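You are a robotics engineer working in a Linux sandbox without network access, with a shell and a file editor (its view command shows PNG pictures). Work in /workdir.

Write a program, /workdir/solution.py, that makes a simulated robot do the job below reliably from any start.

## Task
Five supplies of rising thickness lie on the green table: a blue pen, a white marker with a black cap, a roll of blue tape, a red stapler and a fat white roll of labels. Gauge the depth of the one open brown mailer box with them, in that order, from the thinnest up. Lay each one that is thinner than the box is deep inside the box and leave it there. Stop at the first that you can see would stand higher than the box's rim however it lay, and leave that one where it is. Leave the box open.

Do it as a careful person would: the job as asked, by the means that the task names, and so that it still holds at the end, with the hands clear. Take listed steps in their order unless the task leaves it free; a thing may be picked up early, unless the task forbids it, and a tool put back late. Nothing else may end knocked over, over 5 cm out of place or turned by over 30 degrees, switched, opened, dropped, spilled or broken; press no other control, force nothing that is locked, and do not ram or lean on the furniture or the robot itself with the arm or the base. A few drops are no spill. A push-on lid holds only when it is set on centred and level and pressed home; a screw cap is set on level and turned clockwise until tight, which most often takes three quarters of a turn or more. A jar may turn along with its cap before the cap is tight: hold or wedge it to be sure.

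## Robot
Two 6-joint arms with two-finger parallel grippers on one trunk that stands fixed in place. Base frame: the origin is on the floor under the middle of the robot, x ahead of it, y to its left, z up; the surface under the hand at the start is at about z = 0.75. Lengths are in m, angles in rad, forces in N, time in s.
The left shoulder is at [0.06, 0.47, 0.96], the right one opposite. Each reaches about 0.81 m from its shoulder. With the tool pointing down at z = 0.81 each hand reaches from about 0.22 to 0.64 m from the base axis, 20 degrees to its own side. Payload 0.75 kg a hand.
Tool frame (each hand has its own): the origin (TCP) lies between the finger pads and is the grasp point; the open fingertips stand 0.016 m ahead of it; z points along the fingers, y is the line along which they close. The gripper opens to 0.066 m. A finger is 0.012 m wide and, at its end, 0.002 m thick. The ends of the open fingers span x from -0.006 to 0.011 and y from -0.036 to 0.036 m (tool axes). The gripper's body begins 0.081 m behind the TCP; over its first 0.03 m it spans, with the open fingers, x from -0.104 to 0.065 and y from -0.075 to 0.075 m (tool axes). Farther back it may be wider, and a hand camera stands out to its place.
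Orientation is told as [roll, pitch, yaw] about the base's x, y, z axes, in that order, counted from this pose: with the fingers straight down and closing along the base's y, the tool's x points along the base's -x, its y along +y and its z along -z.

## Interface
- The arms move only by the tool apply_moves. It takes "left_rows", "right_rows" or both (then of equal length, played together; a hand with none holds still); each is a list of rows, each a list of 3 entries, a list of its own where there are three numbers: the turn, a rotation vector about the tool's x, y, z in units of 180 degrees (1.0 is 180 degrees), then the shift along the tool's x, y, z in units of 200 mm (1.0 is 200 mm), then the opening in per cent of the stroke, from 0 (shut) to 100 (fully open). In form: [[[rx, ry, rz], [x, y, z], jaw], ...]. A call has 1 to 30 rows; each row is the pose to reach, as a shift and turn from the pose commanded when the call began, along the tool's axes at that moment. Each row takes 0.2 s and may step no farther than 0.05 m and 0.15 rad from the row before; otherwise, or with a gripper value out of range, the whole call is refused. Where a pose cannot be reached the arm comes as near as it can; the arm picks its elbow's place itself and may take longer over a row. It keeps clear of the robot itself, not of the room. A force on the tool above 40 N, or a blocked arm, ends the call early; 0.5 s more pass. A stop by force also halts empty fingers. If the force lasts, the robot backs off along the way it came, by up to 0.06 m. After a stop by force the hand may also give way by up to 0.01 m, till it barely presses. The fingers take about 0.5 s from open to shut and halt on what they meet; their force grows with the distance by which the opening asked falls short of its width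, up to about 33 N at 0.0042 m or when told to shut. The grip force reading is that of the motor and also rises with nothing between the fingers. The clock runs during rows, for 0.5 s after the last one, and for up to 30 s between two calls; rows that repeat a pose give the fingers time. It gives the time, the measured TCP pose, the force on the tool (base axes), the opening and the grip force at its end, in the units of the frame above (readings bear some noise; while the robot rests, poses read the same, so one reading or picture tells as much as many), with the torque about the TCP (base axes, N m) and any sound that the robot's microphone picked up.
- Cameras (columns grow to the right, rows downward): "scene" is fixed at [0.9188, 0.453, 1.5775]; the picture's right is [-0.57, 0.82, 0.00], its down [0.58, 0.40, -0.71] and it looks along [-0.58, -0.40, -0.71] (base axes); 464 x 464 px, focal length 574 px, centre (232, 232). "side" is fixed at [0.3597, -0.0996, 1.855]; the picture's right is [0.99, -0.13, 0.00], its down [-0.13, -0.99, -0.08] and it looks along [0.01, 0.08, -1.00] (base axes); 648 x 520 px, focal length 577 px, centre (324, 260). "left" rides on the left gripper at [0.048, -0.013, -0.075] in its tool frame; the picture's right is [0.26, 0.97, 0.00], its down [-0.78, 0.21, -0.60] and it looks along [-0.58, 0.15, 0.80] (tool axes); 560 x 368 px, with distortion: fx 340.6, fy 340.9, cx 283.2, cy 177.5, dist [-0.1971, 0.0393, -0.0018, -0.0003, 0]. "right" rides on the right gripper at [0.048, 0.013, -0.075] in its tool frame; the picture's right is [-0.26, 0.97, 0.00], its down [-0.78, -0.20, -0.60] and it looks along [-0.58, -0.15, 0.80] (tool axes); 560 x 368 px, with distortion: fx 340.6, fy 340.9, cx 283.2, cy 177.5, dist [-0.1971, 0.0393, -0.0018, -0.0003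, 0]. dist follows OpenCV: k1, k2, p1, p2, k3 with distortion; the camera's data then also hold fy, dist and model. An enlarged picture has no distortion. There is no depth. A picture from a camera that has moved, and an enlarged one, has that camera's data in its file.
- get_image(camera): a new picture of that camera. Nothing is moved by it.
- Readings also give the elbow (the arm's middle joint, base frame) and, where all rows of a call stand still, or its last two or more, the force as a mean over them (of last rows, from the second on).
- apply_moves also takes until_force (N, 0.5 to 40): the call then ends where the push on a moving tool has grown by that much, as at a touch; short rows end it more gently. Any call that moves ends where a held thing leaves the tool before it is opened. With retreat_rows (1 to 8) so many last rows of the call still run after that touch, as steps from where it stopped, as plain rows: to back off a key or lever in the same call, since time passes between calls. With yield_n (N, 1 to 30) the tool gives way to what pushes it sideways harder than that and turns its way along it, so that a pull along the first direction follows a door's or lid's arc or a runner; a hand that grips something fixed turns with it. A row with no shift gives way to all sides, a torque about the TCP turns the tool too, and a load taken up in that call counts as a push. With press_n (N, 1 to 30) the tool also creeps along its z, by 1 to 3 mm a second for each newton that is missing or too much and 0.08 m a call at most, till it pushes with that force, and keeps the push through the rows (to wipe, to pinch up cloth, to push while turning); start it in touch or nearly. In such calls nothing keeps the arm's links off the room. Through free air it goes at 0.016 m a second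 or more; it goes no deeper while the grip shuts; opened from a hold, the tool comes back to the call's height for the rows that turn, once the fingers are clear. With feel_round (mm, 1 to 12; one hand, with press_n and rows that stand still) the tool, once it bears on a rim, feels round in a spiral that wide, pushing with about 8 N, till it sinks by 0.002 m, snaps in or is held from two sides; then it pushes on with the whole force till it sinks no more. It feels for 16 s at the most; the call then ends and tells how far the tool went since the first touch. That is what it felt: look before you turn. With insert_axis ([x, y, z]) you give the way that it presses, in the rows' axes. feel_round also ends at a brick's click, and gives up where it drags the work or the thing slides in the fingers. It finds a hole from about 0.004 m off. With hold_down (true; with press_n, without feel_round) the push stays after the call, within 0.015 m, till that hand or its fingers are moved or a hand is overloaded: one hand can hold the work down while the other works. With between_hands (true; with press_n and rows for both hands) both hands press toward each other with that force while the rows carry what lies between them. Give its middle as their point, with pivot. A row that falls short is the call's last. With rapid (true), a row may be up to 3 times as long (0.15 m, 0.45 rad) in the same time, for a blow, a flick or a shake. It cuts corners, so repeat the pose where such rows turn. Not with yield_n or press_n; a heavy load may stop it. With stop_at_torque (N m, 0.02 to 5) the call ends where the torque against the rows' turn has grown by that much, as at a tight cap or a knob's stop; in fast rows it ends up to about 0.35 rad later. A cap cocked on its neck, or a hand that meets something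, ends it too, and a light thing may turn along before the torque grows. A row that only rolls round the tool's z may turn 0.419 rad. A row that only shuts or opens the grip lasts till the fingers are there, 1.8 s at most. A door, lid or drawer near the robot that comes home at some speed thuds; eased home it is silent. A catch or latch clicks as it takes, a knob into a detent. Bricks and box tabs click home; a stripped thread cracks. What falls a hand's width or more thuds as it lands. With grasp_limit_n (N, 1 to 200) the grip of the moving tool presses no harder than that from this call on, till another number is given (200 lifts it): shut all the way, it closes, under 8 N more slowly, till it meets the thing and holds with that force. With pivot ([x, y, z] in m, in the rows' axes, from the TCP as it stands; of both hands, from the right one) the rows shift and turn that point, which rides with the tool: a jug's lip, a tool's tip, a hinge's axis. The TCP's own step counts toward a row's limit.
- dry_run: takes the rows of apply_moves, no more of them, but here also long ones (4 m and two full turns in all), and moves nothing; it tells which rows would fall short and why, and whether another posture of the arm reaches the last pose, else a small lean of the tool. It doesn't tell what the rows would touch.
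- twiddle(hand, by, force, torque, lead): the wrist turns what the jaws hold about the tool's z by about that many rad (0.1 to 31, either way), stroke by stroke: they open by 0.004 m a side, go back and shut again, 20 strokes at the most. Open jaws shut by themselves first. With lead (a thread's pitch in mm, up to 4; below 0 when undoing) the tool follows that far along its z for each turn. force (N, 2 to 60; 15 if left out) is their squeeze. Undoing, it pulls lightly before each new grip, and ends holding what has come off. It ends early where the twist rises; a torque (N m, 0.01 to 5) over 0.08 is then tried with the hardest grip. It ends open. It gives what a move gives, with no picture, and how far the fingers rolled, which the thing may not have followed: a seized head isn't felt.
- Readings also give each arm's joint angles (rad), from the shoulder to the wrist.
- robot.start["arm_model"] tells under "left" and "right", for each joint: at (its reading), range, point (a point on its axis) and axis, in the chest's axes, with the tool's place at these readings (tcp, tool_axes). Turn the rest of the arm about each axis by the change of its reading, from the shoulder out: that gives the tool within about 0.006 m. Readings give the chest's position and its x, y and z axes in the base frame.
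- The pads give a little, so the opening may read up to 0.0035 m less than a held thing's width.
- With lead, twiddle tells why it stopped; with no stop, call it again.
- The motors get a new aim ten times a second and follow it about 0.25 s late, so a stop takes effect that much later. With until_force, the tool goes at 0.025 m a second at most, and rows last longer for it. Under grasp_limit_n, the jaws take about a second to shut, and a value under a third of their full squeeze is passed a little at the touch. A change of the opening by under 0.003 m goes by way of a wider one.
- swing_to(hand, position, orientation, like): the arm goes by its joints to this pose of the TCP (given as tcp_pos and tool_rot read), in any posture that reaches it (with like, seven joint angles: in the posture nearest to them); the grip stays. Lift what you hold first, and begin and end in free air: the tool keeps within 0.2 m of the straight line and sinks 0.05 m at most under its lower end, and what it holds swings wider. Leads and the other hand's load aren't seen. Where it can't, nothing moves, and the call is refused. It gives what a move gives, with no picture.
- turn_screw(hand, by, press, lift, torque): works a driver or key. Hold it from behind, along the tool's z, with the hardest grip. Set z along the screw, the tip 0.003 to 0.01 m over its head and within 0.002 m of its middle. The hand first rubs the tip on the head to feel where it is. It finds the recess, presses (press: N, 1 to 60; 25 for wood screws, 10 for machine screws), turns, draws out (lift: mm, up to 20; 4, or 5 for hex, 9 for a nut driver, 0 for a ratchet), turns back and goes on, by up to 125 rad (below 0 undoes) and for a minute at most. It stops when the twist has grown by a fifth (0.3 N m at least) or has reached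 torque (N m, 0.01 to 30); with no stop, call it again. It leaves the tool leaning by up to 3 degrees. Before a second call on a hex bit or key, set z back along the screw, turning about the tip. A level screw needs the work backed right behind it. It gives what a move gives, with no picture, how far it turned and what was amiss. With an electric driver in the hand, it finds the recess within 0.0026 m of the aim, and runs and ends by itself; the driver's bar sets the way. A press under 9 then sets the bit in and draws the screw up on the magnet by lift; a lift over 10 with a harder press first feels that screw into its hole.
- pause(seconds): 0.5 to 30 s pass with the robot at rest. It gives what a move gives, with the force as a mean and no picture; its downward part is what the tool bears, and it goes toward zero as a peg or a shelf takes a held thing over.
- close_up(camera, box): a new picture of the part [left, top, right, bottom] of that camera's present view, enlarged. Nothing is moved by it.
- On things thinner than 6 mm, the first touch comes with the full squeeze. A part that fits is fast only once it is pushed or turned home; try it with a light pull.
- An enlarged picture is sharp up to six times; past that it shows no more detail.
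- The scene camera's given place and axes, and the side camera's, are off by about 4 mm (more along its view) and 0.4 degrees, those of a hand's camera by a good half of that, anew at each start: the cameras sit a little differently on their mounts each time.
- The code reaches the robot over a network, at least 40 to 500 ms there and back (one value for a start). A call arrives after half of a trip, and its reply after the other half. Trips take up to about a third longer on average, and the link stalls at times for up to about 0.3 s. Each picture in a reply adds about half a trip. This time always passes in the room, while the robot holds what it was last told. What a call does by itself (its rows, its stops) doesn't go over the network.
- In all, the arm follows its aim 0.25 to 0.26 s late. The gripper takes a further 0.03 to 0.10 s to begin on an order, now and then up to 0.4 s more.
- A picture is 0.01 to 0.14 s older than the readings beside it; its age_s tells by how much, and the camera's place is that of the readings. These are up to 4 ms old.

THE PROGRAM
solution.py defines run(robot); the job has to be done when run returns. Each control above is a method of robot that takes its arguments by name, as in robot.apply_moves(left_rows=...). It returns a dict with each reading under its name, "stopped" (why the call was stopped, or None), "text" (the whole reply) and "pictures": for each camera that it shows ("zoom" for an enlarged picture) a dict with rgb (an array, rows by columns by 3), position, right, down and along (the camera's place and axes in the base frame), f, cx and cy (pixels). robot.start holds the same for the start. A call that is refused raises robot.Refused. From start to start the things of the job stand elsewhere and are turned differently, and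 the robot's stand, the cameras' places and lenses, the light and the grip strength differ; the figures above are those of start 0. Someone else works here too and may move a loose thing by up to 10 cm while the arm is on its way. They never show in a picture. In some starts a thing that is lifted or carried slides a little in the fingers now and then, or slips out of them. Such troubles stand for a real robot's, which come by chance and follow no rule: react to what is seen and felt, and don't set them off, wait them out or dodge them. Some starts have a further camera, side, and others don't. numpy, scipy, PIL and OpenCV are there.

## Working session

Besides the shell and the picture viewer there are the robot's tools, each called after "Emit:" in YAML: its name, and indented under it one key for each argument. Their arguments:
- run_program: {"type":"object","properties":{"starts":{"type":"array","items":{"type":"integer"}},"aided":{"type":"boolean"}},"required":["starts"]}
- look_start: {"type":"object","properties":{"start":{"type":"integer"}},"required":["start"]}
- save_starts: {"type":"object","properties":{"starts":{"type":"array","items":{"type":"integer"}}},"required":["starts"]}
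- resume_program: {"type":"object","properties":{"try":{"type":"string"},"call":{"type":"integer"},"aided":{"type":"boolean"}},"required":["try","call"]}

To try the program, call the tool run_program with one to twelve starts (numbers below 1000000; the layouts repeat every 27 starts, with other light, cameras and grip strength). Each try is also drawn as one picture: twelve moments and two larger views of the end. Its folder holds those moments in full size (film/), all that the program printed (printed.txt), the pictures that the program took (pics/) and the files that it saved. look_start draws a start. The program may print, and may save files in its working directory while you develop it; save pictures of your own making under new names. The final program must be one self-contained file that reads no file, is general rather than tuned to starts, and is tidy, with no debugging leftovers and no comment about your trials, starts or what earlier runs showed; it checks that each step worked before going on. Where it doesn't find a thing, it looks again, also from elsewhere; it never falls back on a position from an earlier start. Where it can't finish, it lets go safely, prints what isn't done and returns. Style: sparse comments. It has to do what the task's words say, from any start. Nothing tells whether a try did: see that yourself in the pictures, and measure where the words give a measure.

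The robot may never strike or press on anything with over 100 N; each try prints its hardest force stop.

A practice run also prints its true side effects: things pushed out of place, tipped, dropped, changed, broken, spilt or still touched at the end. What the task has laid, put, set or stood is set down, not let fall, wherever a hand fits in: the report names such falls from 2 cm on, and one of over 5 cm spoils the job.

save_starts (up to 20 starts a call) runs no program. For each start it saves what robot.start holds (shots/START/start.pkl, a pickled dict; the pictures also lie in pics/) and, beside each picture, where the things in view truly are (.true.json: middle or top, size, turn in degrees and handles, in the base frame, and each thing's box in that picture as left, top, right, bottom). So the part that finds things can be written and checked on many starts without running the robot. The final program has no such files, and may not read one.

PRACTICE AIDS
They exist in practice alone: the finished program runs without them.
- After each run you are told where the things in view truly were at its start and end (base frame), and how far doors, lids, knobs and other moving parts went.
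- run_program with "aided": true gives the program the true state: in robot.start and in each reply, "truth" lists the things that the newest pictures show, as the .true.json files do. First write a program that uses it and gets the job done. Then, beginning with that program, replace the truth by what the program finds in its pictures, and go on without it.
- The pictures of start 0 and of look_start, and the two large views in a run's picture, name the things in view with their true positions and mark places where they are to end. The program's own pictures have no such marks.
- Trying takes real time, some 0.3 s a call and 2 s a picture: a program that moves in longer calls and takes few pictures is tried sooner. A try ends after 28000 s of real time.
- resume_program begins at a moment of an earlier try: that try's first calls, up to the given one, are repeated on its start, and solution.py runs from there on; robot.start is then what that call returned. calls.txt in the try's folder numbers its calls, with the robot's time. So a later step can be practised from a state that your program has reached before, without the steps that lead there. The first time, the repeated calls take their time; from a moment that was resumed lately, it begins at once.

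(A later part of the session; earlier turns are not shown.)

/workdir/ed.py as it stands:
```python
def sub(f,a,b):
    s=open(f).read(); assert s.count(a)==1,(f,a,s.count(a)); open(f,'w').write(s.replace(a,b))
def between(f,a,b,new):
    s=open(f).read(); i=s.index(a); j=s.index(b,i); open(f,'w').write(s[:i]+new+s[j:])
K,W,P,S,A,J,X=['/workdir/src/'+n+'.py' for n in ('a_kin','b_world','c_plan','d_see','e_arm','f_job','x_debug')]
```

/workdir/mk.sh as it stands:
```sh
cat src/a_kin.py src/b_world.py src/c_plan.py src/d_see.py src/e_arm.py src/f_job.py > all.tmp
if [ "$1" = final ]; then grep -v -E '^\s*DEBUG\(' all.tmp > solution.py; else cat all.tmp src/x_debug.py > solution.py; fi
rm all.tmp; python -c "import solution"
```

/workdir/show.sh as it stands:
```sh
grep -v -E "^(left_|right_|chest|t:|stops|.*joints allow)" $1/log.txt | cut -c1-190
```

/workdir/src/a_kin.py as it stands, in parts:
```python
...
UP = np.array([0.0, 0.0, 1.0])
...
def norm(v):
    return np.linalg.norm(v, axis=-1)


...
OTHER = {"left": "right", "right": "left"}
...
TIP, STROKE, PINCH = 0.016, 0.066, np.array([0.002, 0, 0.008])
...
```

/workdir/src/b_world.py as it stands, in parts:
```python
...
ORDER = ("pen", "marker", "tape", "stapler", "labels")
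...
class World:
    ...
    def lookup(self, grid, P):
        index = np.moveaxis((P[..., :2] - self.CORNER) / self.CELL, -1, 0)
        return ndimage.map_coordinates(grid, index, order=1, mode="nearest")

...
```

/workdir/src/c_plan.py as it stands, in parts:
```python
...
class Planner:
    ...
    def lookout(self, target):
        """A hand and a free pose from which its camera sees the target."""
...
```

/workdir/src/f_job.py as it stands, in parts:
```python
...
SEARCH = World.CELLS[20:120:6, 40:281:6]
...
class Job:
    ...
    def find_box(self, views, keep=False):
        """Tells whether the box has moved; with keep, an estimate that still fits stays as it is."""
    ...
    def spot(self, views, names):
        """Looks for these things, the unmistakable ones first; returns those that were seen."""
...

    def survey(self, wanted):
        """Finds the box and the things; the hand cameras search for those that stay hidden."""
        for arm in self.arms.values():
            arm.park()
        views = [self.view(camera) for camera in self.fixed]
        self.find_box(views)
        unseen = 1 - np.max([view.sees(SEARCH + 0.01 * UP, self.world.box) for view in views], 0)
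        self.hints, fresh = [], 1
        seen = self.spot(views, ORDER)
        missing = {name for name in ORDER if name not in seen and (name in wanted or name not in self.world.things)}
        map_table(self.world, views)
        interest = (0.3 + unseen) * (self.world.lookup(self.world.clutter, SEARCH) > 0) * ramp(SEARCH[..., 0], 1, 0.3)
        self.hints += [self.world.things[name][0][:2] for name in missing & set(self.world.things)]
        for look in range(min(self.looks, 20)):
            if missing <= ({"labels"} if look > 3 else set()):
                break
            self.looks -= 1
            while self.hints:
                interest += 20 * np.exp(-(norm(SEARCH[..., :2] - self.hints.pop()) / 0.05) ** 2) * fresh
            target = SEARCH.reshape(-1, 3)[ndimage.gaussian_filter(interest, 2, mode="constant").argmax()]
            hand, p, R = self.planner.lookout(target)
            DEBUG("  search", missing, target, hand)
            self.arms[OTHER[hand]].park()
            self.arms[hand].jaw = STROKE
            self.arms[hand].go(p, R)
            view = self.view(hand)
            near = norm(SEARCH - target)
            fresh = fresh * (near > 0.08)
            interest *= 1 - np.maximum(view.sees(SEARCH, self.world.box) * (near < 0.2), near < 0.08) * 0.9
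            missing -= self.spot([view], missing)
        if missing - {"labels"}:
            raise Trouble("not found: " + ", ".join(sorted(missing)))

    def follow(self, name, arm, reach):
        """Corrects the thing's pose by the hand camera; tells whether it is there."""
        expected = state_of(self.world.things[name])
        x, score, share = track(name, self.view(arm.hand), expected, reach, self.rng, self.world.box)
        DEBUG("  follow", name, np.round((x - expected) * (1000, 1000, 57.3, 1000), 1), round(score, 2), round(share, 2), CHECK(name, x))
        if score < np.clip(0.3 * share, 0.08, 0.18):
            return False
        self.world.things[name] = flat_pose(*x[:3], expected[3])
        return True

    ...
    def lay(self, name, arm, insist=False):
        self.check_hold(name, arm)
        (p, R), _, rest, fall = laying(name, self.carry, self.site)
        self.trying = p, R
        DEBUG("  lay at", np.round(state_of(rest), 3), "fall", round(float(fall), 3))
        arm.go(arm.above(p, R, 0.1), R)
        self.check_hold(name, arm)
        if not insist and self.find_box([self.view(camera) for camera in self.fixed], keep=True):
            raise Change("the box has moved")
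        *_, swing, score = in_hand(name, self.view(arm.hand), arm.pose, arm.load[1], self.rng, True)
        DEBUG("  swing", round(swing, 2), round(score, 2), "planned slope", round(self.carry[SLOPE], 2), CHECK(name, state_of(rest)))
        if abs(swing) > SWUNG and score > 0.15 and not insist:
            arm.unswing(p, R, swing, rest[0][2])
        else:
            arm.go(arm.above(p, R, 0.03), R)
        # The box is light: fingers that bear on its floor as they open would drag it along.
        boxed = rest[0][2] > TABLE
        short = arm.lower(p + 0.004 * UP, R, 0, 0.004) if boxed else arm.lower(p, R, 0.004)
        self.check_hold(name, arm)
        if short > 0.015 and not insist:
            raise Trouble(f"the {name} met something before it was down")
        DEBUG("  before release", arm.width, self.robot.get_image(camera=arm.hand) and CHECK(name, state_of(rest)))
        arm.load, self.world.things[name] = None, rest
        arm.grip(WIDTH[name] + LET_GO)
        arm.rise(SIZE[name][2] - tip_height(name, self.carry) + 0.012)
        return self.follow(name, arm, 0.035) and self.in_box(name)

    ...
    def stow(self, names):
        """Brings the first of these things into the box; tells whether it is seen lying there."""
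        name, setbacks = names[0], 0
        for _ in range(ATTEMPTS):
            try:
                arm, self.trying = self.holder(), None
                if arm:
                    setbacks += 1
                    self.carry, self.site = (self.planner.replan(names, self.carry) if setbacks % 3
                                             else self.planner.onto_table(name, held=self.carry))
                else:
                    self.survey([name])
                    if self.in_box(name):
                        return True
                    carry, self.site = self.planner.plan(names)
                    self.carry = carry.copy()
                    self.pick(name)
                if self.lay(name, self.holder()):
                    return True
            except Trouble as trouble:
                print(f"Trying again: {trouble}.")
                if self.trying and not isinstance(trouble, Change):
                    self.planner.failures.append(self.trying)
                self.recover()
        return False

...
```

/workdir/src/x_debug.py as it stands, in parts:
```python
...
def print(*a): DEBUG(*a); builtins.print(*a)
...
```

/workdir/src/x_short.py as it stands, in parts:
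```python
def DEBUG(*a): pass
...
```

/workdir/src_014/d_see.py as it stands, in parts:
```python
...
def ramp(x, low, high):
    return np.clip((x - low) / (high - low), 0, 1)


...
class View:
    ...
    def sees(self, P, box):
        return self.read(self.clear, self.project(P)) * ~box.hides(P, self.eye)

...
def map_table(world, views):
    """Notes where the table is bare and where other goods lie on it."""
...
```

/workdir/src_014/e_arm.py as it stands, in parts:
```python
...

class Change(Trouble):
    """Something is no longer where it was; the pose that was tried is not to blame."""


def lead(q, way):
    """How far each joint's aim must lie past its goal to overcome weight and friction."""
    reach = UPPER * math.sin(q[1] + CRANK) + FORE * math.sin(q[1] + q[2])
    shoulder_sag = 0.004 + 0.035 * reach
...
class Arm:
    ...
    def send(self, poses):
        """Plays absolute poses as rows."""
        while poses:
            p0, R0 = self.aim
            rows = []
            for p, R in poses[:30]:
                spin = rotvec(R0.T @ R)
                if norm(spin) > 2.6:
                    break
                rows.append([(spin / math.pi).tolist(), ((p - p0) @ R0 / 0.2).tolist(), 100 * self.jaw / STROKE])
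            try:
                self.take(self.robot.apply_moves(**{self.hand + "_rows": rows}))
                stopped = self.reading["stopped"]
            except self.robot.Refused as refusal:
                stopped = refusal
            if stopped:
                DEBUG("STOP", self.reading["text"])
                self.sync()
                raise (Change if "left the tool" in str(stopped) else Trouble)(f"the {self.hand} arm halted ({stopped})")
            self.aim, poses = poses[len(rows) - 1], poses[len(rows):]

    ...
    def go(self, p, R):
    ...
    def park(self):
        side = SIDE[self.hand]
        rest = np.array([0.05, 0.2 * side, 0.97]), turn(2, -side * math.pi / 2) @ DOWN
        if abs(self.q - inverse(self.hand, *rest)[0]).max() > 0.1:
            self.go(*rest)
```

Emit:
run_program:
  starts: [0]
  aided: true

```text
start 0: the program ran to its end; ended at 36 s after 15 calls; force stops 0; side effects: none; picture: runs/016_start0/film.png
truly, at the start (base frame, m): pen middle [0.272, 0.148, 0.755], turned -168.0 degrees; mailer box top [0.64, -0.015, 0.753], turned 6.0 degrees; marker pen middle [0.267, -0.092, 0.759], turned -151.0 degrees; masking tape middle [0.37, 0.331, 0.762], turned 164.0 degrees; stapler middle [0.278, -0.338, 0.766], turned -23.0 degrees; dust flap middle [0.455, 0.141, 0.981], turned to 0.0 degrees (shut 0.0, open 60.0); stapler arm middle [0.279, -0.339, 0.791], turned to -0.0 degrees (shut 0.0, open 9.0); mailer box lid middle [0.617, 0.191, 0.97], turned to 112.2 degrees (shut 0.0, open 112.0); front flap middle [0.61, 0.259, 1.148], turned to 90.0 degrees (shut 0.0, open 90.0); label roll middle [0.243, -0.45, 0.803], turned -90.0 degrees; mailer box middle [0.64, -0.014, 0.792], turned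 6.0 degrees; bagged grey top middle [0.579, -0.441, 0.783], turned -91.0 degrees; bagged light blue top middle [0.579, -0.472, 0.798], turned -88.0 degrees; bagged black top middle [0.607, -0.434, 0.764], turned -92.0 degrees
truly, at the end (base frame, m): pen middle [0.272, 0.148, 0.755], turned -168.0 degrees; mailer box top [0.64, -0.015, 0.753], turned 6.0 degrees; marker pen middle [0.267, -0.092, 0.759], turned -151.0 degrees; masking tape middle [0.37, 0.331, 0.762], turned 164.0 degrees; stapler middle [0.278, -0.338, 0.766], turned -23.0 degrees; bagged grey top middle [0.579, -0.441, 0.783], turned -91.0 degrees; stapler arm middle [0.279, -0.339, 0.791], turned to -0.0 degrees (shut 0.0, open 9.0); bagged light blue top middle [0.579, -0.472, 0.798], turned -88.0 degrees; bagged black top middle [0.607, -0.434, 0.764], turned -92.0 degrees; bagged rainbow top middle [0.635, -0.512, 0.815], turned -93.0 degrees; label roll middle [0.243, -0.45, 0.803], turned -90.0 degrees; mailer box middle [0.64, -0.014, 0.792], turned 6.0 degrees; dust flap middle [0.455, 0.141, 0.981], turned to 0.0 degrees (shut 0.0, open 60.0); bagged orange sweatshirt middle [0.836, -0.43, 0.775], turned -93.0 degrees; bagged yellow top middle [0.848, -0.476, 0.797], turned -102.0 degrees
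truly, parts that move: dust flap turns from 0 (shut) to 60 (open) degrees: 0 at the start, 0 to 0 on the way, 0 at the end; stapler arm turns from 0 (shut) to 9 (open) degrees: -0 at the start, -0 to -0 on the way, -0 at the end; mailer box lid turns from 0 (shut) to 112 (open) degrees: 112.2 at the start, 112.2 to 112.2 on the way, 112.2 at the end; front flap turns from 0 (shut) to 90 (open) degrees: 90 at the start, 90 to 90 on the way, 90 at the end
joints allow a turn about the tool's z of: [1.571, -4.363]"] ['stopped', 'text', 't', "right joints allow a turn about the tool's z of", 'pictures']
0.88 [ 0.101 -0.148  0.881] [ 0.101 -0.148  0.882] ['t: 20.3', "right joints allow a turn about the tool's z of: [1.571, -4.363]"] ['stopped', 'text', 't', "right joints allow a turn about the tool's z of", 'pictures']
0.86 [ 0.101 -0.148  0.861] [ 0.102 -0.148  0.862] ['t: 21.5', "right joints allow a turn about the tool's z of: [1.571, -4.363]"] ['stopped', 'text', 't', "right joints allow a turn about the tool's z of", 'pictures']
0.85 [ 0.101 -0.148  0.851] [ 0.102 -0.148  0.854] ['t: 22.6', "right joints allow a turn about the tool's z of: [1.571, -4.363]"] ['stopped', 'text', 't', "right joints allow a turn about the tool's z of", 'pictures']
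0.84 [ 0.101 -0.148  0.841] [ 0.102 -0.148  0.854] ['t: 23.6', "right hand out of reach, approached as far as the arm can: row 1 (row 1: the arm would meet the robot's body; short by 0.01 m and 0.0 rad)", "right joints allow a turn about the tool's z of: [1.571, -4.363]"] ['stopped', 'text', 't', 'right hand out of reach, approached as far as the arm can', "right joints allow a turn about the tool's z of", 'pictures']
0.82 [ 0.101 -0.148  0.821] [ 0.101 -0.148  0.854] ['t: 24.6', "right hand out of reach, approached as far as the arm can: row 1 (row 1: the arm would meet the robot's body; short by 0.01 m and 0.0 rad)", "right joints allow a turn about the tool's z of: [1.571, -4.363]"] ['stopped', 'text', 't', 'right hand out of reach, approached as far as the arm can', "right joints allow a turn about the tool's z of", 'pictures']
0.9 [ 0.102 -0.143  0.915] [ 0.101 -0.147  0.934] ['t: 27.0', "right joints allow a turn about the tool's z of: [1.571, -4.363]"] ['stopped', 'text', 't', "right joints allow a turn about the tool's z of", 'pictures']
stretch [ 0.705 -0.3    0.956] [ 0.61  -0.299  0.949] ['t: 34.1', 'right hand out of reach, approached as far as the arm can: row 11 (row 11: the arm is stretched; short by 0.014 m and 0.0 rad)', "right joints allow a turn about the tool's z of: [2.618, -3.316]"] ['stopped', 'text', 't', 'right hand out of reach, approached as far as the arm can', "right joints allow a turn about the tool's z of", 'pictures']
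back [ 0.565 -0.3    0.956] [ 0.471 -0.301  0.938] ['t: 36.3', "right joints allow a turn about the tool's z of: [2.618, -3.316]"] ['stopped', 'text', 't', "right joints allow a turn about the tool's z of", 'pictures']
```

```bash
cd /workdir; cat runs/016_start0/printed.txt | cut -c1-600
```

```text
there [ 0.102 -0.143  0.905] [ 0.101 -0.148  0.902] ['t: 18.9', "right joints allow a turn about the tool's z of: [1.571, -4.363]"] ['stopped', 'text', 't', "right joints allow a turn about the tool's z of", 'pictures']
0.88 [ 0.101 -0.148  0.881] [ 0.101 -0.148  0.882] ['t: 20.3', "right joints allow a turn about the tool's z of: [1.571, -4.363]"] ['stopped', 'text', 't', "right joints allow a turn about the tool's z of", 'pictures']
0.86 [ 0.101 -0.148  0.861] [ 0.102 -0.148  0.862] ['t: 21.5', "right joints allow a turn about the tool's z of: [1.571, -4.363]"] ['stopped', 'text', 't', "right joints allow a turn about the tool's z of", 'pictures']
0.85 [ 0.101 -0.148  0.851] [ 0.102 -0.148  0.854] ['t: 22.6', "right joints allow a turn about the tool's z of: [1.571, -4.363]"] ['stopped', 'text', 't', "right joints allow a turn about the tool's z of", 'pictures']
0.84 [ 0.101 -0.148  0.841] [ 0.102 -0.148  0.854] ['t: 23.6', "right hand out of reach, approached as far as the arm can: row 1 (row 1: the arm would meet the robot's body; short by 0.01 m and 0.0 rad)", "right joints allow a turn about the tool's z of: [1.571, -4.363]"] ['stopped', 'text', 't', 'right hand out of reach, approached as far as the arm can', "right joints allow a turn about the tool's z of", 'pictures']
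0.82 [ 0.101 -0.148  0.821] [ 0.101 -0.148  0.854] ['t: 24.6', "right hand out of reach, approached as far as the arm can: row 1 (row 1: the arm would meet the robot's body; short by 0.01 m and 0.0 rad)", "right joints allow a turn about the tool's z of: [1.571, -4.363]"] ['stopped', 'text', 't', 'right hand out of reach, approached as far as the arm can', "right joints allow a turn about the tool's z of", 'pictures']
0.9 [ 0.102 -0.143  0.915] [ 0.101 -0.147  0.934] ['t: 27.0', "right joints allow a turn about the tool's z of: [1.571, -4.363]"] ['stopped', 'text', 't', "right joints allow a turn about the tool's z of", 'pictures']
stretch [ 0.705 -0.3    0.956] [ 0.61  -0.299  0.949] ['t: 34.1', 'right hand out of reach, approached as far as the arm can: row 11 (row 11: the arm is stretched; short by 0.014 m and 0.0 rad)', "right joints allow a turn about the tool's z of: [2.618, -3.316]"] ['stopped', 'text', 't', 'right hand out of reach, approached as far as the arm can', "right joints allow a turn about the tool's z of", 'pictures']
back [ 0.565 -0.3    0.956] [ 0.471 -0.301  0.938] ['t: 36.3', "right joints allow a turn about the tool's z of: [2.618, -3.316]"] ['stopped', 'text', 't', "right joints allow a turn about the tool's z of", 'pictures']
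```

```bash
cd /workdir; python - <<'E'
import sys; sys.path.insert(0,'/workdir')
from ed import *
sub(A,'''                stopped = self.reading["stopped"]
''','''                stopped = self.reading["stopped"] or "out of reach" in self.reading["text"] and "a pose is out of reach"
''')
sub(A,'''class Change(Trouble):
    """Something is no longer where it was; the pose that was tried is not to blame."""
''','''class Change(Trouble):
    """Something is no longer where it was; the pose that was tried is not to blame."""


class Missing(Trouble):
    """A thing is nowhere to be seen."""
''')
between(J,'    def survey','    def follow','''    def survey(self, wanted):
        """Finds the box and the things with the arms out of the way."""
        for arm in self.arms.values():
            arm.park()
        views = [self.view(camera) for camera in self.fixed]
        self.find_box(views)
        unseen = 1 - np.max([view.sees(SEARCH + 0.01 * UP, self.world.box) for view in views], 0)
        self.hints = []
        seen = self.spot(views, ORDER)
        map_table(self.world, views)
        self.search({name for name in ORDER if name not in seen and (name in wanted or name not in self.world.things)},
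                    unseen)

    def search(self, missing, unseen):
        """Looks with the hand cameras: first where there was a hint, then where the fixed cameras are blind."""
        interest = (0.3 + unseen) * (self.world.lookup(self.world.clutter, SEARCH) > 0) * ramp(SEARCH[..., 0], 1, 0.3)
        self.hints += [self.world.things[name][0][:2] for name in missing & set(self.world.things)]
        fresh = 1
        for look in range(min(self.looks, 20)):
            if missing <= ({"labels"} if look > 3 else set()):
                break
            self.looks -= 1
            while self.hints:
                interest += 20 * np.exp(-(norm(SEARCH[..., :2] - self.hints.pop()) / 0.05) ** 2) * fresh
            target = SEARCH.reshape(-1, 3)[ndimage.gaussian_filter(interest, 2, mode="constant").argmax()]
            hand, p, R = self.planner.lookout(target)
            DEBUG("  search", missing, target, hand)
            self.arms[OTHER[hand]].park()
            self.arms[hand].jaw = STROKE
            self.arms[hand].go(p, R)
            view = self.view(hand)
            near = norm(SEARCH - target)
            fresh = fresh * (near > 0.08)
            interest *= 1 - np.maximum(view.sees(SEARCH, self.world.box) * (near < 0.2), near < 0.08) * 0.9
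            missing -= self.spot([view], missing)
        if missing - {"labels"}:
            raise Missing("not found: " + ", ".join(sorted(missing - {"labels"})))

''')
sub(J,'''            except Trouble as trouble:
                print(f"Trying again: {trouble}.")
''','''            except Trouble as trouble:
                if isinstance(trouble, Missing) and not self.looks:
                    break
                print(f"Trying again: {trouble}.")
''')
sub(J,'(p, R), _, rest, fall = laying','(p, R), _, rest, sink = laying')
sub(J,'"fall", round(float(fall), 3))','"sink", round(float(sink), 3))')
E
sh mk.sh; sh show.sh runs/014_start17 | grep -E "search|spot labels|=====|^ +\[.*side" | cut -c1-120 | head -60
```

```text
===== pen
      [5 side t=22 cpu=10]
  spot labels [ 0.314 -0.453  0.     0.75 ] 0.75 | err [-1. -3.] 0 tilt 0 z [0.75, 0.856]
      [25 side t=62 cpu=25]
      [44 side t=87 cpu=28]
  spot labels [ 0.314 -0.453  0.     0.75 ] 0.95 | err [-1. -3.] 0 tilt 0 z [0.75, 0.856]
      [62 side t=126 cpu=40]
      [79 side t=145 cpu=42]
  spot labels [ 0.314 -0.453  0.     0.75 ] 0.96 | err [-1. -3.] 0 tilt 0 z [0.75, 0.856]
      [95 side t=186 cpu=57]
===== marker
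      [109 side t=217 cpu=63]
  spot labels [ 0.314 -0.453  0.     0.75 ] 0.96 | err [-1. -3.] 0 tilt 0 z [0.75, 0.856]
      [123 side t=245 cpu=75]
      [139 side t=266 cpu=79]
  spot labels [ 0.314 -0.453  0.     0.75 ] 0.96 | err [-1. -3.] 0 tilt 0 z [0.75, 0.856]
      [158 side t=309 cpu=90]
===== tape
      [171 side t=340 cpu=97]
  spot labels [ 0.314 -0.453  0.     0.75 ] 0.95 | err [-1. -3.] 0 tilt 0 z [0.75, 0.856]
      [189 side t=379 cpu=111]
      [205 side t=397 cpu=112]
  spot labels [ 0.314 -0.453  0.     0.75 ] 0.96 | err [-1. -3.] 0 tilt 0 z [0.75, 0.856]
      [221 side t=441 cpu=127]
===== stapler
      [236 side t=474 cpu=134]
  spot labels [ 0.314 -0.452  0.     0.75 ] 0.96 | err [-1. -2.] 0 tilt 0 z [0.75, 0.856]
      [252 side t=499 cpu=141]
      [268 side t=517 cpu=142]
  spot labels [ 0.314 -0.453  0.     0.75 ] 0.95 | err [-1. -3.] 0 tilt 0 z [0.75, 0.856]
      [286 side t=560 cpu=155]
      [300 side t=590 cpu=162]
  spot labels [ 0.314 -0.453  0.     0.75 ] 0.95 | err [-1. -3.] 0 tilt 0 z [0.75, 0.856]
```

```bash
cd /workdir && ls && cat mk.sh && wc -l src/*.py && cat show.sh brief.sh
```

```text
a_things.py
an1.py
an2.py
brief.sh
cal1.pkl
cal1.py
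cal2.py
dev.py
ed.py
feas.py
feas2.py
lib.py
m1.py
m2.py
m3.py
m4.py
mk.sh
mont.py
ov.py
ov2.py
ov3.py
ov4.py
ov5.py
pics
runs
shots
show.sh
solution.py
solution_014.py
src
src_014
src_old
start0
t_box.py
t_dry.py
t_err.py
t_fol.py
t_force.py
t_gap.py
t_hard.py
t_hover.py
t_job.py
t_line.py
t_plan.py
t_route.py
t_swing.py
t_things.py
tab.py
tab2.py
v
v_box.py
v_false.py
v_fol.py
v_hard.py
v_pics.py
v_pole.py
v_things.py
cat src/a_kin.py src/b_world.py src/c_plan.py src/d_see.py src/e_arm.py src/f_job.py > all.tmp
if [ "$1" = final ]; then grep -v -E '^\s*DEBUG\(' all.tmp > solution.py; else cat all.tmp src/x_debug.py > solution.py; fi
rm all.tmp; python -c "import solution"
  137 src/a_kin.py
  317 src/b_world.py
  254 src/c_plan.py
  425 src/d_see.py
  173 src/e_arm.py
  267 src/f_job.py
   54 src/x_debug.py
   31 src/x_dry.py
   52 src/x_exp3.py
   73 src/x_job.py
   20 src/x_short.py
   17 src/x_truth.py
 1820 total
grep -v -E "^(left_|right_|chest|t:|stops|.*joints allow)" $1/log.txt | cut -c1-190
for d in "$@"; do echo "== $d"; grep -E "Trying|Done|Not done|Traceback|Error|unswing" $d/log.txt | cut -c1-150; grep -E "^  swing" $d/log.txt | awk '{ if ($2>0.25 || $2<-0.25) print }'; grep "^go" $d/log.txt | tr -d '[]' | awk '{ if (m=="" || $4<m) m=$4 } END {print "min room", m}'; done
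```

```bash
cd /workdir && cat src/f_job.py
```

```text
# ---------------------------------------------------------------- the job

ATTEMPTS, LOOKS = 12, 40
GRIPPED = {"pen": (0.006, 0.014), "marker": (0.012, 0.021), "tape": (0.012, 0.024), "stapler": (0.027, 0.043)}
SEARCH = World.CELLS[20:120:6, 40:281:6]


def state_of(pose):
    p, R = pose
    return np.array([p[0], p[1], math.atan2(R[1, 0], R[0, 0]), p[2]])


class Job:
    def __init__(self, robot):
        self.robot, self.rng, self.world = robot, np.random.default_rng(0), World()
        self.arms = {hand: Arm(robot, self.world, hand, self.rng) for hand in SIDE}
        self.planner = Planner(self.world, self.rng)
        self.gains = {camera: white_balance(p["rgb"]) for camera, p in robot.start["pictures"].items()}
        self.fixed = [camera for camera in TRUST if camera in self.gains]
        self.depth = self.box_score = None
        self.misses, self.hints, self.looks = [], [], LOOKS
        self.carry = self.site = self.trying = None

    def view(self, camera, reply=None):
        reply = reply or self.robot.get_image(camera=camera)
        return View(camera, reply["pictures"][camera], self.world.reading, self.gains[camera])

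    def find_box(self, views, keep=False):
        """Tells whether the box has moved; with keep, an estimate that still fits stays as it is."""
        old = self.world.box
        fit = locate_box(views, self.rng, old)
        if old and fit[2] < 0.7 * self.box_score:
            fit = max(fit, locate_box(views, self.rng), key=lambda found: found[2])
        box, depth, score = fit
        moved = not old or norm(np.vstack(box.parts()) - np.vstack(old.parts())).max() > 0.025
        DEBUG("box", np.round(box.state[:2], 3), np.degrees(box.state[2:]).round(1), round(depth, 4), round(score, 2), moved, CHECK("box", box.state))
        if keep and (not moved or score < 0.6 * self.box_score):
            return False
        self.world.box, self.depth = box, self.depth or depth
        if not keep:
            self.box_score = score
        return moved

    def missed(self, name, x):
        """How often the hand has not found the thing there."""
        return sum(norm(x[:2] - at[:2]) < 0.025 for other, at in self.misses if other == name)

    def belief(self, name, x):
        """What earlier looks say for or against the thing lying there."""
        value = -0.1 * self.missed(name, x) ** 2
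        if name in self.world.things:
            value += 0.2 * math.exp(-(norm(x[:2] - self.world.things[name][0][:2]) / 0.04) ** 2)
        return value

    def spot(self, views, names):
        """Looks for these things, the unmistakable ones first; returns those that were seen."""
        seen = set()
        for name in ("tape", "stapler", "labels", "marker", "pen"):
            if name in names:
                x, evidence = identify(name, views, self.rng, self.world.box, lambda x: self.belief(name, x))
                DEBUG("  spot", name, x if x is None else np.round(x, 3), round(evidence, 2), CHECK(name, x))
                if evidence > (0.45 if name in SPAN else 0.2):
                    self.world.things[name] = flat_pose(*x[:3], FLOOR if self.world.box.inset(x[:3]) > 0 else TABLE)
                    seen.add(name)
                elif x is not None:
                    self.hints.append(x[:2])
            if name in seen or name not in names:
                for view in views:
                    view.cover(outline(name, state_of(self.world.things[name])))
        return seen

    def survey(self, wanted):
        """Finds the box and the things with the arms out of the way."""
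        for arm in self.arms.values():
            arm.park()
        views = [self.view(camera) for camera in self.fixed]
        self.find_box(views)
        unseen = 1 - np.max([view.sees(SEARCH + 0.01 * UP, self.world.box) for view in views], 0)
        self.hints = []
        seen = self.spot(views, ORDER)
        map_table(self.world, views)
        self.search({name for name in ORDER if name not in seen and (name in wanted or name not in self.world.things)},
                    unseen)

    def search(self, missing, unseen):
        """Looks with the hand cameras: first where there was a hint, then where the fixed cameras are blind."""
        interest = (0.3 + unseen) * (self.world.lookup(self.world.clutter, SEARCH) > 0) * ramp(SEARCH[..., 0], 1, 0.3)
        self.hints += [self.world.things[name][0][:2] for name in missing & set(self.world.things)]
        fresh = 1
        for look in range(min(self.looks, 20)):
            if missing <= ({"labels"} if look > 3 else set()):
                break
            self.looks -= 1
            while self.hints:
                interest += 20 * np.exp(-(norm(SEARCH[..., :2] - self.hints.pop()) / 0.05) ** 2) * fresh
            target = SEARCH.reshape(-1, 3)[ndimage.gaussian_filter(interest, 2, mode="constant").argmax()]
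            hand, p, R = self.planner.lookout(target)
            DEBUG("  search", missing, target, hand)
            self.arms[OTHER[hand]].park()
            self.arms[hand].jaw = STROKE
            self.arms[hand].go(p, R)
            view = self.view(hand)
            near = norm(SEARCH - target)
            fresh = fresh * (near > 0.08)
            interest *= 1 - np.maximum(view.sees(SEARCH, self.world.box) * (near < 0.2), near < 0.08) * 0.9
            missing -= self.spot([view], missing)
        if missing - {"labels"}:
            raise Missing("not found: " + ", ".join(sorted(missing - {"labels"})))

    def follow(self, name, arm, reach):
        """Corrects the thing's pose by the hand camera; tells whether it is there."""
        expected = state_of(self.world.things[name])
        x, score, share = track(name, self.view(arm.hand), expected, reach, self.rng, self.world.box)
        DEBUG("  follow", name, np.round((x - expected) * (1000, 1000, 57.3, 1000), 1), round(score, 2), round(share, 2), CHECK(name, x))
        if score < np.clip(0.3 * share, 0.08, 0.18):
            return False
        self.world.things[name] = flat_pose(*x[:3], expected[3])
        return True

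    def in_box(self, name):
        balls = thing_spheres(name)
        return self.world.box.inset(placed(balls, self.world.things[name])).min() > -0.005

    def pick(self, name):
        carry, world = self.carry, self.world
        arm, depth = self.arms[hand_of(carry)], SIZE[name][2] - tip_height(name, carry)
        self.arms[OTHER[arm.hand]].park()
        arm.jaw, seen_at = OPEN[name], world.things[name][0]
        planned, R = pick_pose(name, carry, world.things[name])
        self.trying = planned, R
        arm.go(arm.above(planned, R, depth + 0.025), R)
        if not self.follow(name, arm, 0.035) and not self.missed(name, seen_at):
            self.misses.append((name, seen_at))
            raise Change(f"the {name} is not where it was seen")
        p, R = pick_pose(name, carry, world.things[name])
        if norm(p - planned) > 0.03:
            raise Change(f"the {name} has moved")
        arm.line(arm.above(p, R, depth + 0.02), R)
        short = arm.lower(p, R, 0.009 if name == "pen" else 0.002)
        if short < 0.012:
            arm.grip(0)
        DEBUG("  width", arm.width, "short", round(short * 1000, 1))
        low, high = GRIPPED[name]
        if not low < arm.width < high:
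            self.misses.append((name, seen_at))
            raise Trouble(f"the fingers did not get the {name}")
        meant = invert(grip_pose(name, carry))
        held, off, _, score = in_hand(name, self.view(arm.hand), arm.pose, meant, self.rng, False)
        if score > 0.2 and abs(off) > 0.02:
            raise Trouble(f"the {name} was gripped at the wrong place")
        carry[RELAY], arm.load = 0, (name, held if score > 0.2 else meant)
        self.misses = []
        arm.rise(0.035)

    def check_hold(self, name, arm):
        if arm.width < GRIPPED[name][0] - 0.002:
            arm.load = None
            raise Change(f"the {name} slipped out of the fingers")

    def lay(self, name, arm, insist=False):
        self.check_hold(name, arm)
        (p, R), _, rest, sink = laying(name, self.carry, self.site)
        self.trying = p, R
        DEBUG("  lay at", np.round(state_of(rest), 3), "sink", round(float(sink), 3))
        arm.go(arm.above(p, R, 0.1), R)
        self.check_hold(name, arm)
        if not insist and self.find_box([self.view(camera) for camera in self.fixed], keep=True):
            raise Change("the box has moved")
        *_, swing, score = in_hand(name, self.view(arm.hand), arm.pose, arm.load[1], self.rng, True)
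        DEBUG("  swing", round(swing, 2), round(score, 2), "planned slope", round(self.carry[SLOPE], 2), CHECK(name, state_of(rest)))
        if abs(swing) > SWUNG and score > 0.15 and not insist:
            arm.unswing(p, R, swing, rest[0][2])
        else:
            arm.go(arm.above(p, R, 0.03), R)
        # The box is light: fingers that bear on its floor as they open would drag it along.
        boxed = rest[0][2] > TABLE
        short = arm.lower(p + 0.004 * UP, R, 0, 0.004) if boxed else arm.lower(p, R, 0.004)
        self.check_hold(name, arm)
        if short > 0.015 and not insist:
            raise Trouble(f"the {name} met something before it was down")
        DEBUG("  before release", arm.width, self.robot.get_image(camera=arm.hand) and CHECK(name, state_of(rest)))
        arm.load, self.world.things[name] = None, rest
        arm.grip(WIDTH[name] + LET_GO)
        arm.rise(SIZE[name][2] - tip_height(name, self.carry) + 0.012)
        return self.follow(name, arm, 0.035) and self.in_box(name)

    def holder(self):
        return next((arm for arm in self.arms.values() if arm.load), None)

    def recover(self):
        """Opens empty fingers and lifts a low hand clear."""
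        for arm in self.arms.values():
            with suppress(Trouble):
                if arm.load:
                    self.check_hold(arm.load[0], arm)
            with suppress(Trouble):
                if not arm.load and arm.jaw == 0:
                    arm.grip(min(arm.width + 0.03, STROKE))
                if arm.pose[0][2] < RIM:
                    arm.rise(min(RIM + 0.015 - arm.pose[0][2], 0.06))

    def stow(self, names):
        """Brings the first of these things into the box; tells whether it is seen lying there."""
        name, setbacks = names[0], 0
        for _ in range(ATTEMPTS):
            try:
                arm, self.trying = self.holder(), None
                if arm:
                    setbacks += 1
                    self.carry, self.site = (self.planner.replan(names, self.carry) if setbacks % 3
                                             else self.planner.onto_table(name, held=self.carry))
                else:
                    self.survey([name])
                    if self.in_box(name):
                        return True
                    carry, self.site = self.planner.plan(names)
                    self.carry = carry.copy()
                    self.pick(name)
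                if self.lay(name, self.holder()):
                    return True
            except Trouble as trouble:
                if isinstance(trouble, Missing) and not self.looks:
                    break
                print(f"Trying again: {trouble}.")
                if self.trying and not isinstance(trouble, Change):
                    self.planner.failures.append(self.trying)
                self.recover()
        return False

    def work(self):
        """Returns what is not done."""
        self.find_box([self.view(camera, self.robot.start) for camera in self.gains])
        fitting = list(takewhile(lambda name: min(SIZE[name]) < self.depth and name in SPAN, ORDER))
        print(f"The box is {self.depth * 1000:.0f} mm deep: it takes the {', '.join(fitting)}.")
        for k in range(len(fitting)):
            DEBUG("=====", fitting[k])
            if not self.stow(fitting[k:]):
                return fitting[k:]
        self.survey([])
        return [name for name in fitting if not self.in_box(name)]

    def finish(self):
        """Sets down what is still held and takes the hands away."""
        for _ in range(4):
            try:
                arm = self.holder()
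                if arm:
                    self.carry, self.site = self.planner.onto_table(arm.load[0], held=self.carry)
                    self.lay(arm.load[0], arm, insist=True)
                for arm in self.arms.values():
                    arm.park()
                return
            except Trouble:
                self.recover()


def run(robot):
    job = Job(robot)
    try:
        left_out = job.work()
        print("Not done: not in the box: " + ", ".join(left_out) if left_out else "Done.")
    except Trouble as trouble:
        print(f"Not done: {trouble}.")
    finally:
        job.finish()
```

```bash
cd /workdir && cat src/c_plan.py
```

```text
# ---------------------------------------------------------------- grasps and places

# A carry is one row of numbers: which hand, how it grips, and how the thing lies when let go.
WHICH, RELAY, FLIP, LEVEL, ALONG, LEAN, ROUND, TILT, AT_X, AT_Y, YAW, SLOPE, ROLL = range(13)
SPAN = {"pen": (1, 1, 1, 0, 0.05, 0.8, 0, 0.2, 0.16, 0.14, 3.2, 0.8, 1.1),
        "marker": (1, 1, 1, 0, 0.045, 0.8, 0, 0.25, 0.16, 0.14, 3.2, 0.8, 1.1),
        "tape": (1, 1, 1, 1, 0, 0.65, 3.2, 0.2, 0.16, 0.14, 3.2, 0.7, 0.6),
        "stapler": (1, 1, 1, 1, 0.035, 0.8, 0, 0.15, 0.16, 0.14, 3.2, 0.6, 0.1)}
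TIP_HEIGHT = {"pen": (0, 0), "marker": (0, 0), "tape": (0, 0.006), "stapler": (0, 0.024)}
WIDTH = {"pen": 0.01, "marker": 0.018, "tape": 0.018, "stapler": 0.038}
OPEN = {"pen": 0.046, "marker": 0.054, "tape": 0.054, "stapler": STROKE}
LET_GO = 0.018
RELAY_COST = 1.2
SIGHTLINE = np.array([-0.46, 0, 0.88])


def hand_of(carry):
    return "left" if carry[WHICH] > 0 else "right"


def tip_height(name, X):
    return np.where(X[..., LEVEL] > 0, *TIP_HEIGHT[name][::-1])


def grip_pose(name, X):
    """The tool's pose in the frame of the thing that it holds."""
    lean, height = X[..., LEAN], tip_height(name, X)
    R = turn(1, lean) @ DOWN @ turn(2, math.pi * (X[..., FLIP] > 0))
    tip = np.stack([X[..., ALONG], 0 * lean, height + 0.007 * abs(np.sin(lean))], -1)
    if name == "tape":
        tip[..., 1] = (SIZE[name][0] / 2 + BORE[name]) / 2
        tip[..., 0] = -np.tan(lean) * (SIZE[name][2] - height) / 2
    return tip - TIP * R[..., 2], R


def pick_pose(name, X, pose):
    if name in BORE:
        pose = pose[0], turn(2, X[..., ROUND])
    p, R = grip_pose(name, X)
    tip, R = p + TIP * R[..., 2], turn(0, X[..., TILT]) @ R
    return compose(pose, (tip + abs(X[..., TILT, None]) * OPEN[name] / 2 * UP - TIP * R[..., 2], R))


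def laying(name, X, site):
    """The tool's and the thing's pose at release, with its low end down, and the pose in which it settles."""
    length, width, height = SIZE[name]
    R = site[1] @ turn(2, X[..., YAW]) @ turn(0, X[..., ROLL]) @ turn(1, X[..., SLOPE])
    uphill = -R[..., 2] * (1, 1, 0) if name in BORE else R[..., 0] * R[..., 2:, 0] * (1, 1, 0)
    uphill /= norm(uphill)[..., None] + 1e-9
    sine = norm(R[..., 2, :2]) if name in BORE else abs(R[..., 2, 0])
    cosine = np.sqrt(1 - sine ** 2)
    under = length / 2 * sine + height / 2 * cosine
    p, G = compose((-R[..., 2] * height / 2, R), grip_pose(name, X))
    corners = np.array([(x, y * (WIDTH[name] + LET_GO) / 2, TIP) for x in (-0.006, 0.008) for y in (-1, 1)])
    rise = np.maximum(under, -placed(corners, (p, G))[..., 2].min(-1))
    foot = site[0] + (X[..., [AT_X, AT_Y, AT_Y]] @ (site[1] * (1, 1, 0)).T - p + 0.05 * G[..., 2]) * (1, 1, 0)
    middle = foot + rise[..., None] * UP
    rest = (foot + uphill * (length / 2 * (1 - cosine) + height / 2 * sine)[..., None] * 0.8,
            turn(2, np.arctan2(R[..., 1, 0], R[..., 0, 0])))
    return (middle + p, G), (middle - R[..., 2] * height / 2, R), rest, rise - height / 2


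def worry(gap, wanted):
    t = np.maximum(1 - gap / wanted, 0)
    return 8 * np.minimum(t, 1) ** 3 + 24 * np.maximum(t - 1, 0)


def overlap(name, gap):
    """Cost of a thing coming to lie near others in the box; only the stapler would tip over on them."""
    return worry(gap, 0.035) if name == "stapler" else 0.15 * worry(np.maximum(gap, -0.005), 0.03)


def crowding(first, first_rest, second, second_rest, second_tool):
    """Cost of a thing lying in the way of a later thing or of the hand that brings it."""
    def gap(balls, pose):
        C = (placed(balls, pose) - first_rest[0][..., None, :]) @ first_rest[1]
        return (thing_distance(first, C) - balls[:, 3]).min(-1)

    return (overlap(second, gap(thing_spheres(second), second_rest))
            + worry(gap(tool_spheres("left", WIDTH[second] + LET_GO), second_tool), 0.022))


class Planner:
    """Chooses hand, grip and place for each thing by a stochastic search."""

    def __init__(self, world, rng):
        self.world, self.rng = world, rng
        self.plans, self.values, self.failures = {}, {}, []

    def posture_cost(self, name, X, pose, gap, floor):
        cost = np.zeros(len(X))
        for hand, sign in SIDE.items():
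            mine = (X[:, WHICH] > 0) == (sign > 0)
            if not mine.any():
                continue
            p, R = pose[0][mine], pose[1][mine]
            q, _ = inverse(hand, p, R)
            margin = np.minimum(q - Q_LOW, Q_HIGH - q)
            beyond = norm(p - HAND * R[..., 2] - shoulder(hand)) - (UPPER + FORE)
            tool = tool_spheres(hand, gap)
            C, r = arm_spheres(hand, q, tool)
            n = len(tool)
            fixed = np.minimum((self.world.fixed_distance(C) - r).min(1),
                               (self.world.box.distance(C[:, :n] + 0.035 * UP) - r[:n]).min(1))
            cost[mine] = (worry(fixed, 0.04) + worry(self_clearance(hand, q), 0.01)
                          + 0.5 * worry(np.delete(margin, 2, 1).min(1), 0.15) + worry(Q_HIGH[2] + 0.1 - q[:, 2], 0.1)
                          + worry(q[:, 2] - STRETCHED, 0.24) + 300 * np.maximum(beyond, 0)
                          + worry((self.world.loose_distance(C[:, :n], (name,)) - r[:n]).min(1), 0.022)
                          + worry((C[:, FINGERS:, 2] - r[FINGERS:]).min(1) - floor, 0.025))
        for p, R in self.failures:
            cost += 1.5 * np.exp(-(norm(pose[0] - p) / 0.04) ** 2 - 3 * ((pose[1] - R) ** 2).sum((1, 2)))
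        return cost

    def grip_cost(self, name, X):
        body = np.vstack([tool_spheres(hand, 0)[FINGERS:] for hand in SIDE])
        p, R = grip_pose(name, X)
        C = placed(body, (p, R))
        lever = X[:, ALONG] / (0.025 if name == "stapler" else 0.045)
        return (worry((thing_distance(name, C) - body[:, 3]).min(1), 0.012) + lever ** 2 + 0.4 * X[:, LEAN] ** 2
                + 0.5 * worry((C[..., 2] - body[:, 3]).min(1), 0.025) + 0.4 * (X[:, LEVEL] > 0)
                + 0.15 * worry(-R[:, 2] @ SIGHTLINE, 0.6))

    def pick_cost(self, name, X, pose):
        return self.posture_cost(name, X, pick_pose(name, X, pose), OPEN[name], TABLE) + 5 * abs(X[:, TILT])

    def lay_cost(self, name, X, site):
        tool, pose, rest, sink = laying(name, X, site)
        balls = thing_spheres(name)
        C, r = np.hstack([placed(balls, pose), placed(balls, rest)]), np.tile(balls[:, 3], 2)
        gap = (self.world.loose_distance(C, (name,)) - r).min(1)
        return (self.posture_cost(name, X, tool, WIDTH[name] + LET_GO, site[0][2])
                + (overlap(name, gap) if site[0][2] > TABLE else worry(gap, 0.03))
                + worry((self.world.box.distance(C) - r).min(1), 0.028)
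                + np.interp(sink, (0, 0.014, 0.038, 0.14), (0, 0.6, 3, 50)) + 0.2 * X[:, ROLL] ** 2), tool, rest

    def site(self):
        p, R = self.world.box.pose
        return p + FLOOR * UP, R

    def carry_cost(self, name, X, others):
        cost, tool, rest = self.lay_cost(name, X, self.site())
        balls = thing_spheres(name)
        cost += worry((self.world.box.inset(placed(balls, rest)) - balls[:, 3]).min(1), 0.015)
        for other, (other_tool, _, other_rest, _) in others.items():
            pair = (name, rest, other, other_rest, other_tool), (other, other_rest, name, rest, tool)
            cost += crowding(*pair[ORDER.index(other) < ORDER.index(name)])
        direct = X[:, RELAY] < 0
        cost[X[:, RELAY] > 0] += RELAY_COST
        if direct.any():
            cost[direct] += self.pick_cost(name, X[direct], self.world.things[name])
        return cost + self.grip_cost(name, X)

    def minimise(self, cost, span, known=None, held=None):
        """Random starts, thinned out while each is refined by an evolution strategy; a held grip is kept."""
        if held is not None:
            grip = np.where(np.arange(len(span)) < AT_X, held, 0)
            X, value = self.minimise(lambda X: cost(X + grip), span * (np.arange(len(span)) >= AT_X), held - grip)
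            return X + grip, value
        X = self.rng.uniform(-span, span, (6000, len(span)))
        X[:, [TILT, SLOPE, ROLL]] *= self.rng.uniform(size=(len(X), 3))
        f = np.concatenate([cost(part) for part in np.split(X, 6)])
        group = (X[:, :LEVEL] > 0) @ 2 ** np.arange(LEVEL)
        kinds = np.unique(group)
        X = X[np.concatenate([np.argsort(f + 1e9 * (group != k))[:48 // len(kinds)] for k in kinds])]
        if known is not None:
            X = np.vstack([X, known, known])
            X[-2:, RELAY] = span[RELAY], -span[RELAY]
        scale = span * (np.arange(len(span)) >= ALONG)
        scale[[ROUND, YAW]] *= 0.5
        limit = np.where(np.isin(np.arange(len(span)), (ROUND, YAW)), np.inf, span)
        weights = np.log(5.5 / np.arange(1, 6))
        weights /= weights.sum()
        best, value = X.copy(), cost(X)
        spread = np.tile(np.eye(len(span)) * 0.17 ** 2, (len(X), 1, 1))
        for keep, rounds in ((len(X), 12), (20, 14), (6, 24)):
            order = np.argsort(value)[:keep]
            X, best, value, spread = X[order], best[order], value[order], spread[order]
            each = np.arange(len(X))
            for _ in range(rounds):
                steps = self.rng.normal(size=(len(X), 18, len(span))) @ np.swapaxes(np.linalg.cholesky(spread), 1, 2)
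                Y = np.clip(X[:, None] + steps * scale, -limit, limit)
                f = cost(Y.reshape(-1, len(span))).reshape(Y.shape[:2])
                top = np.argsort(f, 1)[:, :5]
                better = f[each, top[:, 0]] < value
                best[better], value[better] = Y[each, top[:, 0]][better], f[each, top[:, 0]][better]
                steps = steps[each[:, None], top]
                X = weights @ Y[each[:, None], top]
                spread = 0.75 * spread + 0.25 * np.swapaxes(steps, 1, 2) * weights @ steps
        return best[value.argmin()], value.min()

    def into_box(self, name, names, held=None):
        others = {n: laying(n, self.plans[n], self.site()) for n in names if n != name and n in self.plans}
        self.plans[name], value = self.minimise(lambda X: self.carry_cost(name, X, others),
                                                np.array(SPAN[name], float), self.plans.get(name), held)
        DEBUG("   plan", name, np.round(self.plans[name], 3), round(value, 2))
        return self.plans[name], value

    def onto_table(self, name, onward=None, held=None):
        """A carry to a bare part of the table, from where the onward carry can take the thing."""
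        site = flat_pose(0.36, 0, 0)
        span = np.array(SPAN[name], float)
        span[[RELAY, AT_X, AT_Y, SLOPE, ROLL]] = 0, 0.2, 0.42, 0, 0
        balls = thing_spheres(name)

        def cost(X):
            total, _, rest = self.lay_cost(name, X, site)
            total += worry((self.world.lookup(self.world.bare, placed(balls, rest)) - balls[:, 3]).min(1), 0.03)
            if held is None:
                total += self.grip_cost(name, X) + self.pick_cost(name, X, self.world.things[name])
            if onward is not None:
                Y, taken = np.tile(onward, (len(X), 1)), []
                Y[:, TILT] = 0
                for around in np.arange(6) * math.pi / 3 if name in BORE else [0]:
                    Y[:, ROUND] = around
                    taken.append(self.pick_cost(name, Y, rest))
                total += 1.5 * np.min(taken, 0)
            return total

        X, value = self.minimise(cost, span, held=held)
        DEBUG("   relay", name, np.round(X, 3), round(value, 2))
        return X, site

    def plan(self, names):
        """The next carry of the first of these things, chosen so that room is left for the others."""
        fresh = any(name not in self.plans for name in names)
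        for name in names[::-1] * (2 if fresh else 1):
            X, self.values[name] = self.into_box(name, names)
        return self.onto_table(names[0], X) if X[RELAY] > 0 else (X, self.site())

    def replan(self, names, held):
        """Another way for a held thing: into the box if its grip suits that, else back to the table."""
        before = self.plans[names[0]]
        X, value = self.into_box(names[0], names, held)
        if value < max(4, self.values[names[0]] + 2):
            return X, self.site()
        self.plans[names[0]] = before
        return self.onto_table(names[0], before, held)

    def lookout(self, target):
        """A hand and a free pose from which its camera sees the target."""
        options = []
        for hand in SIDE:
            yaw, lean, roll, far = self.rng.uniform((-3.2, -0.9, -0.5, 0.14), (3.2, 0.9, 0.5, 0.3), (1500, 4)).T
            R = turn(2, yaw) @ turn(1, lean) @ turn(0, roll) @ DOWN
            sightline = R @ (SIGHTLINE + (0, 0.125 * SIDE[hand], 0))
            p = target - sightline * far[:, None]
            q, ok = inverse(hand, p, R)
            hidden = self.world.box.hides(target + 0 * p, p - 0.1 * sightline)
            cost = (Space(self.world, hand).strain(q) + 100 * ~ok + 5 * hidden + 2 * sightline[:, 2] - 3 * far
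                    + 0.1 * abs(q[:, 5]))
            options.append((cost.min(), hand, p[cost.argmin()], R[cost.argmin()]))
        return min(options, key=lambda option: option[0])[1:]
```

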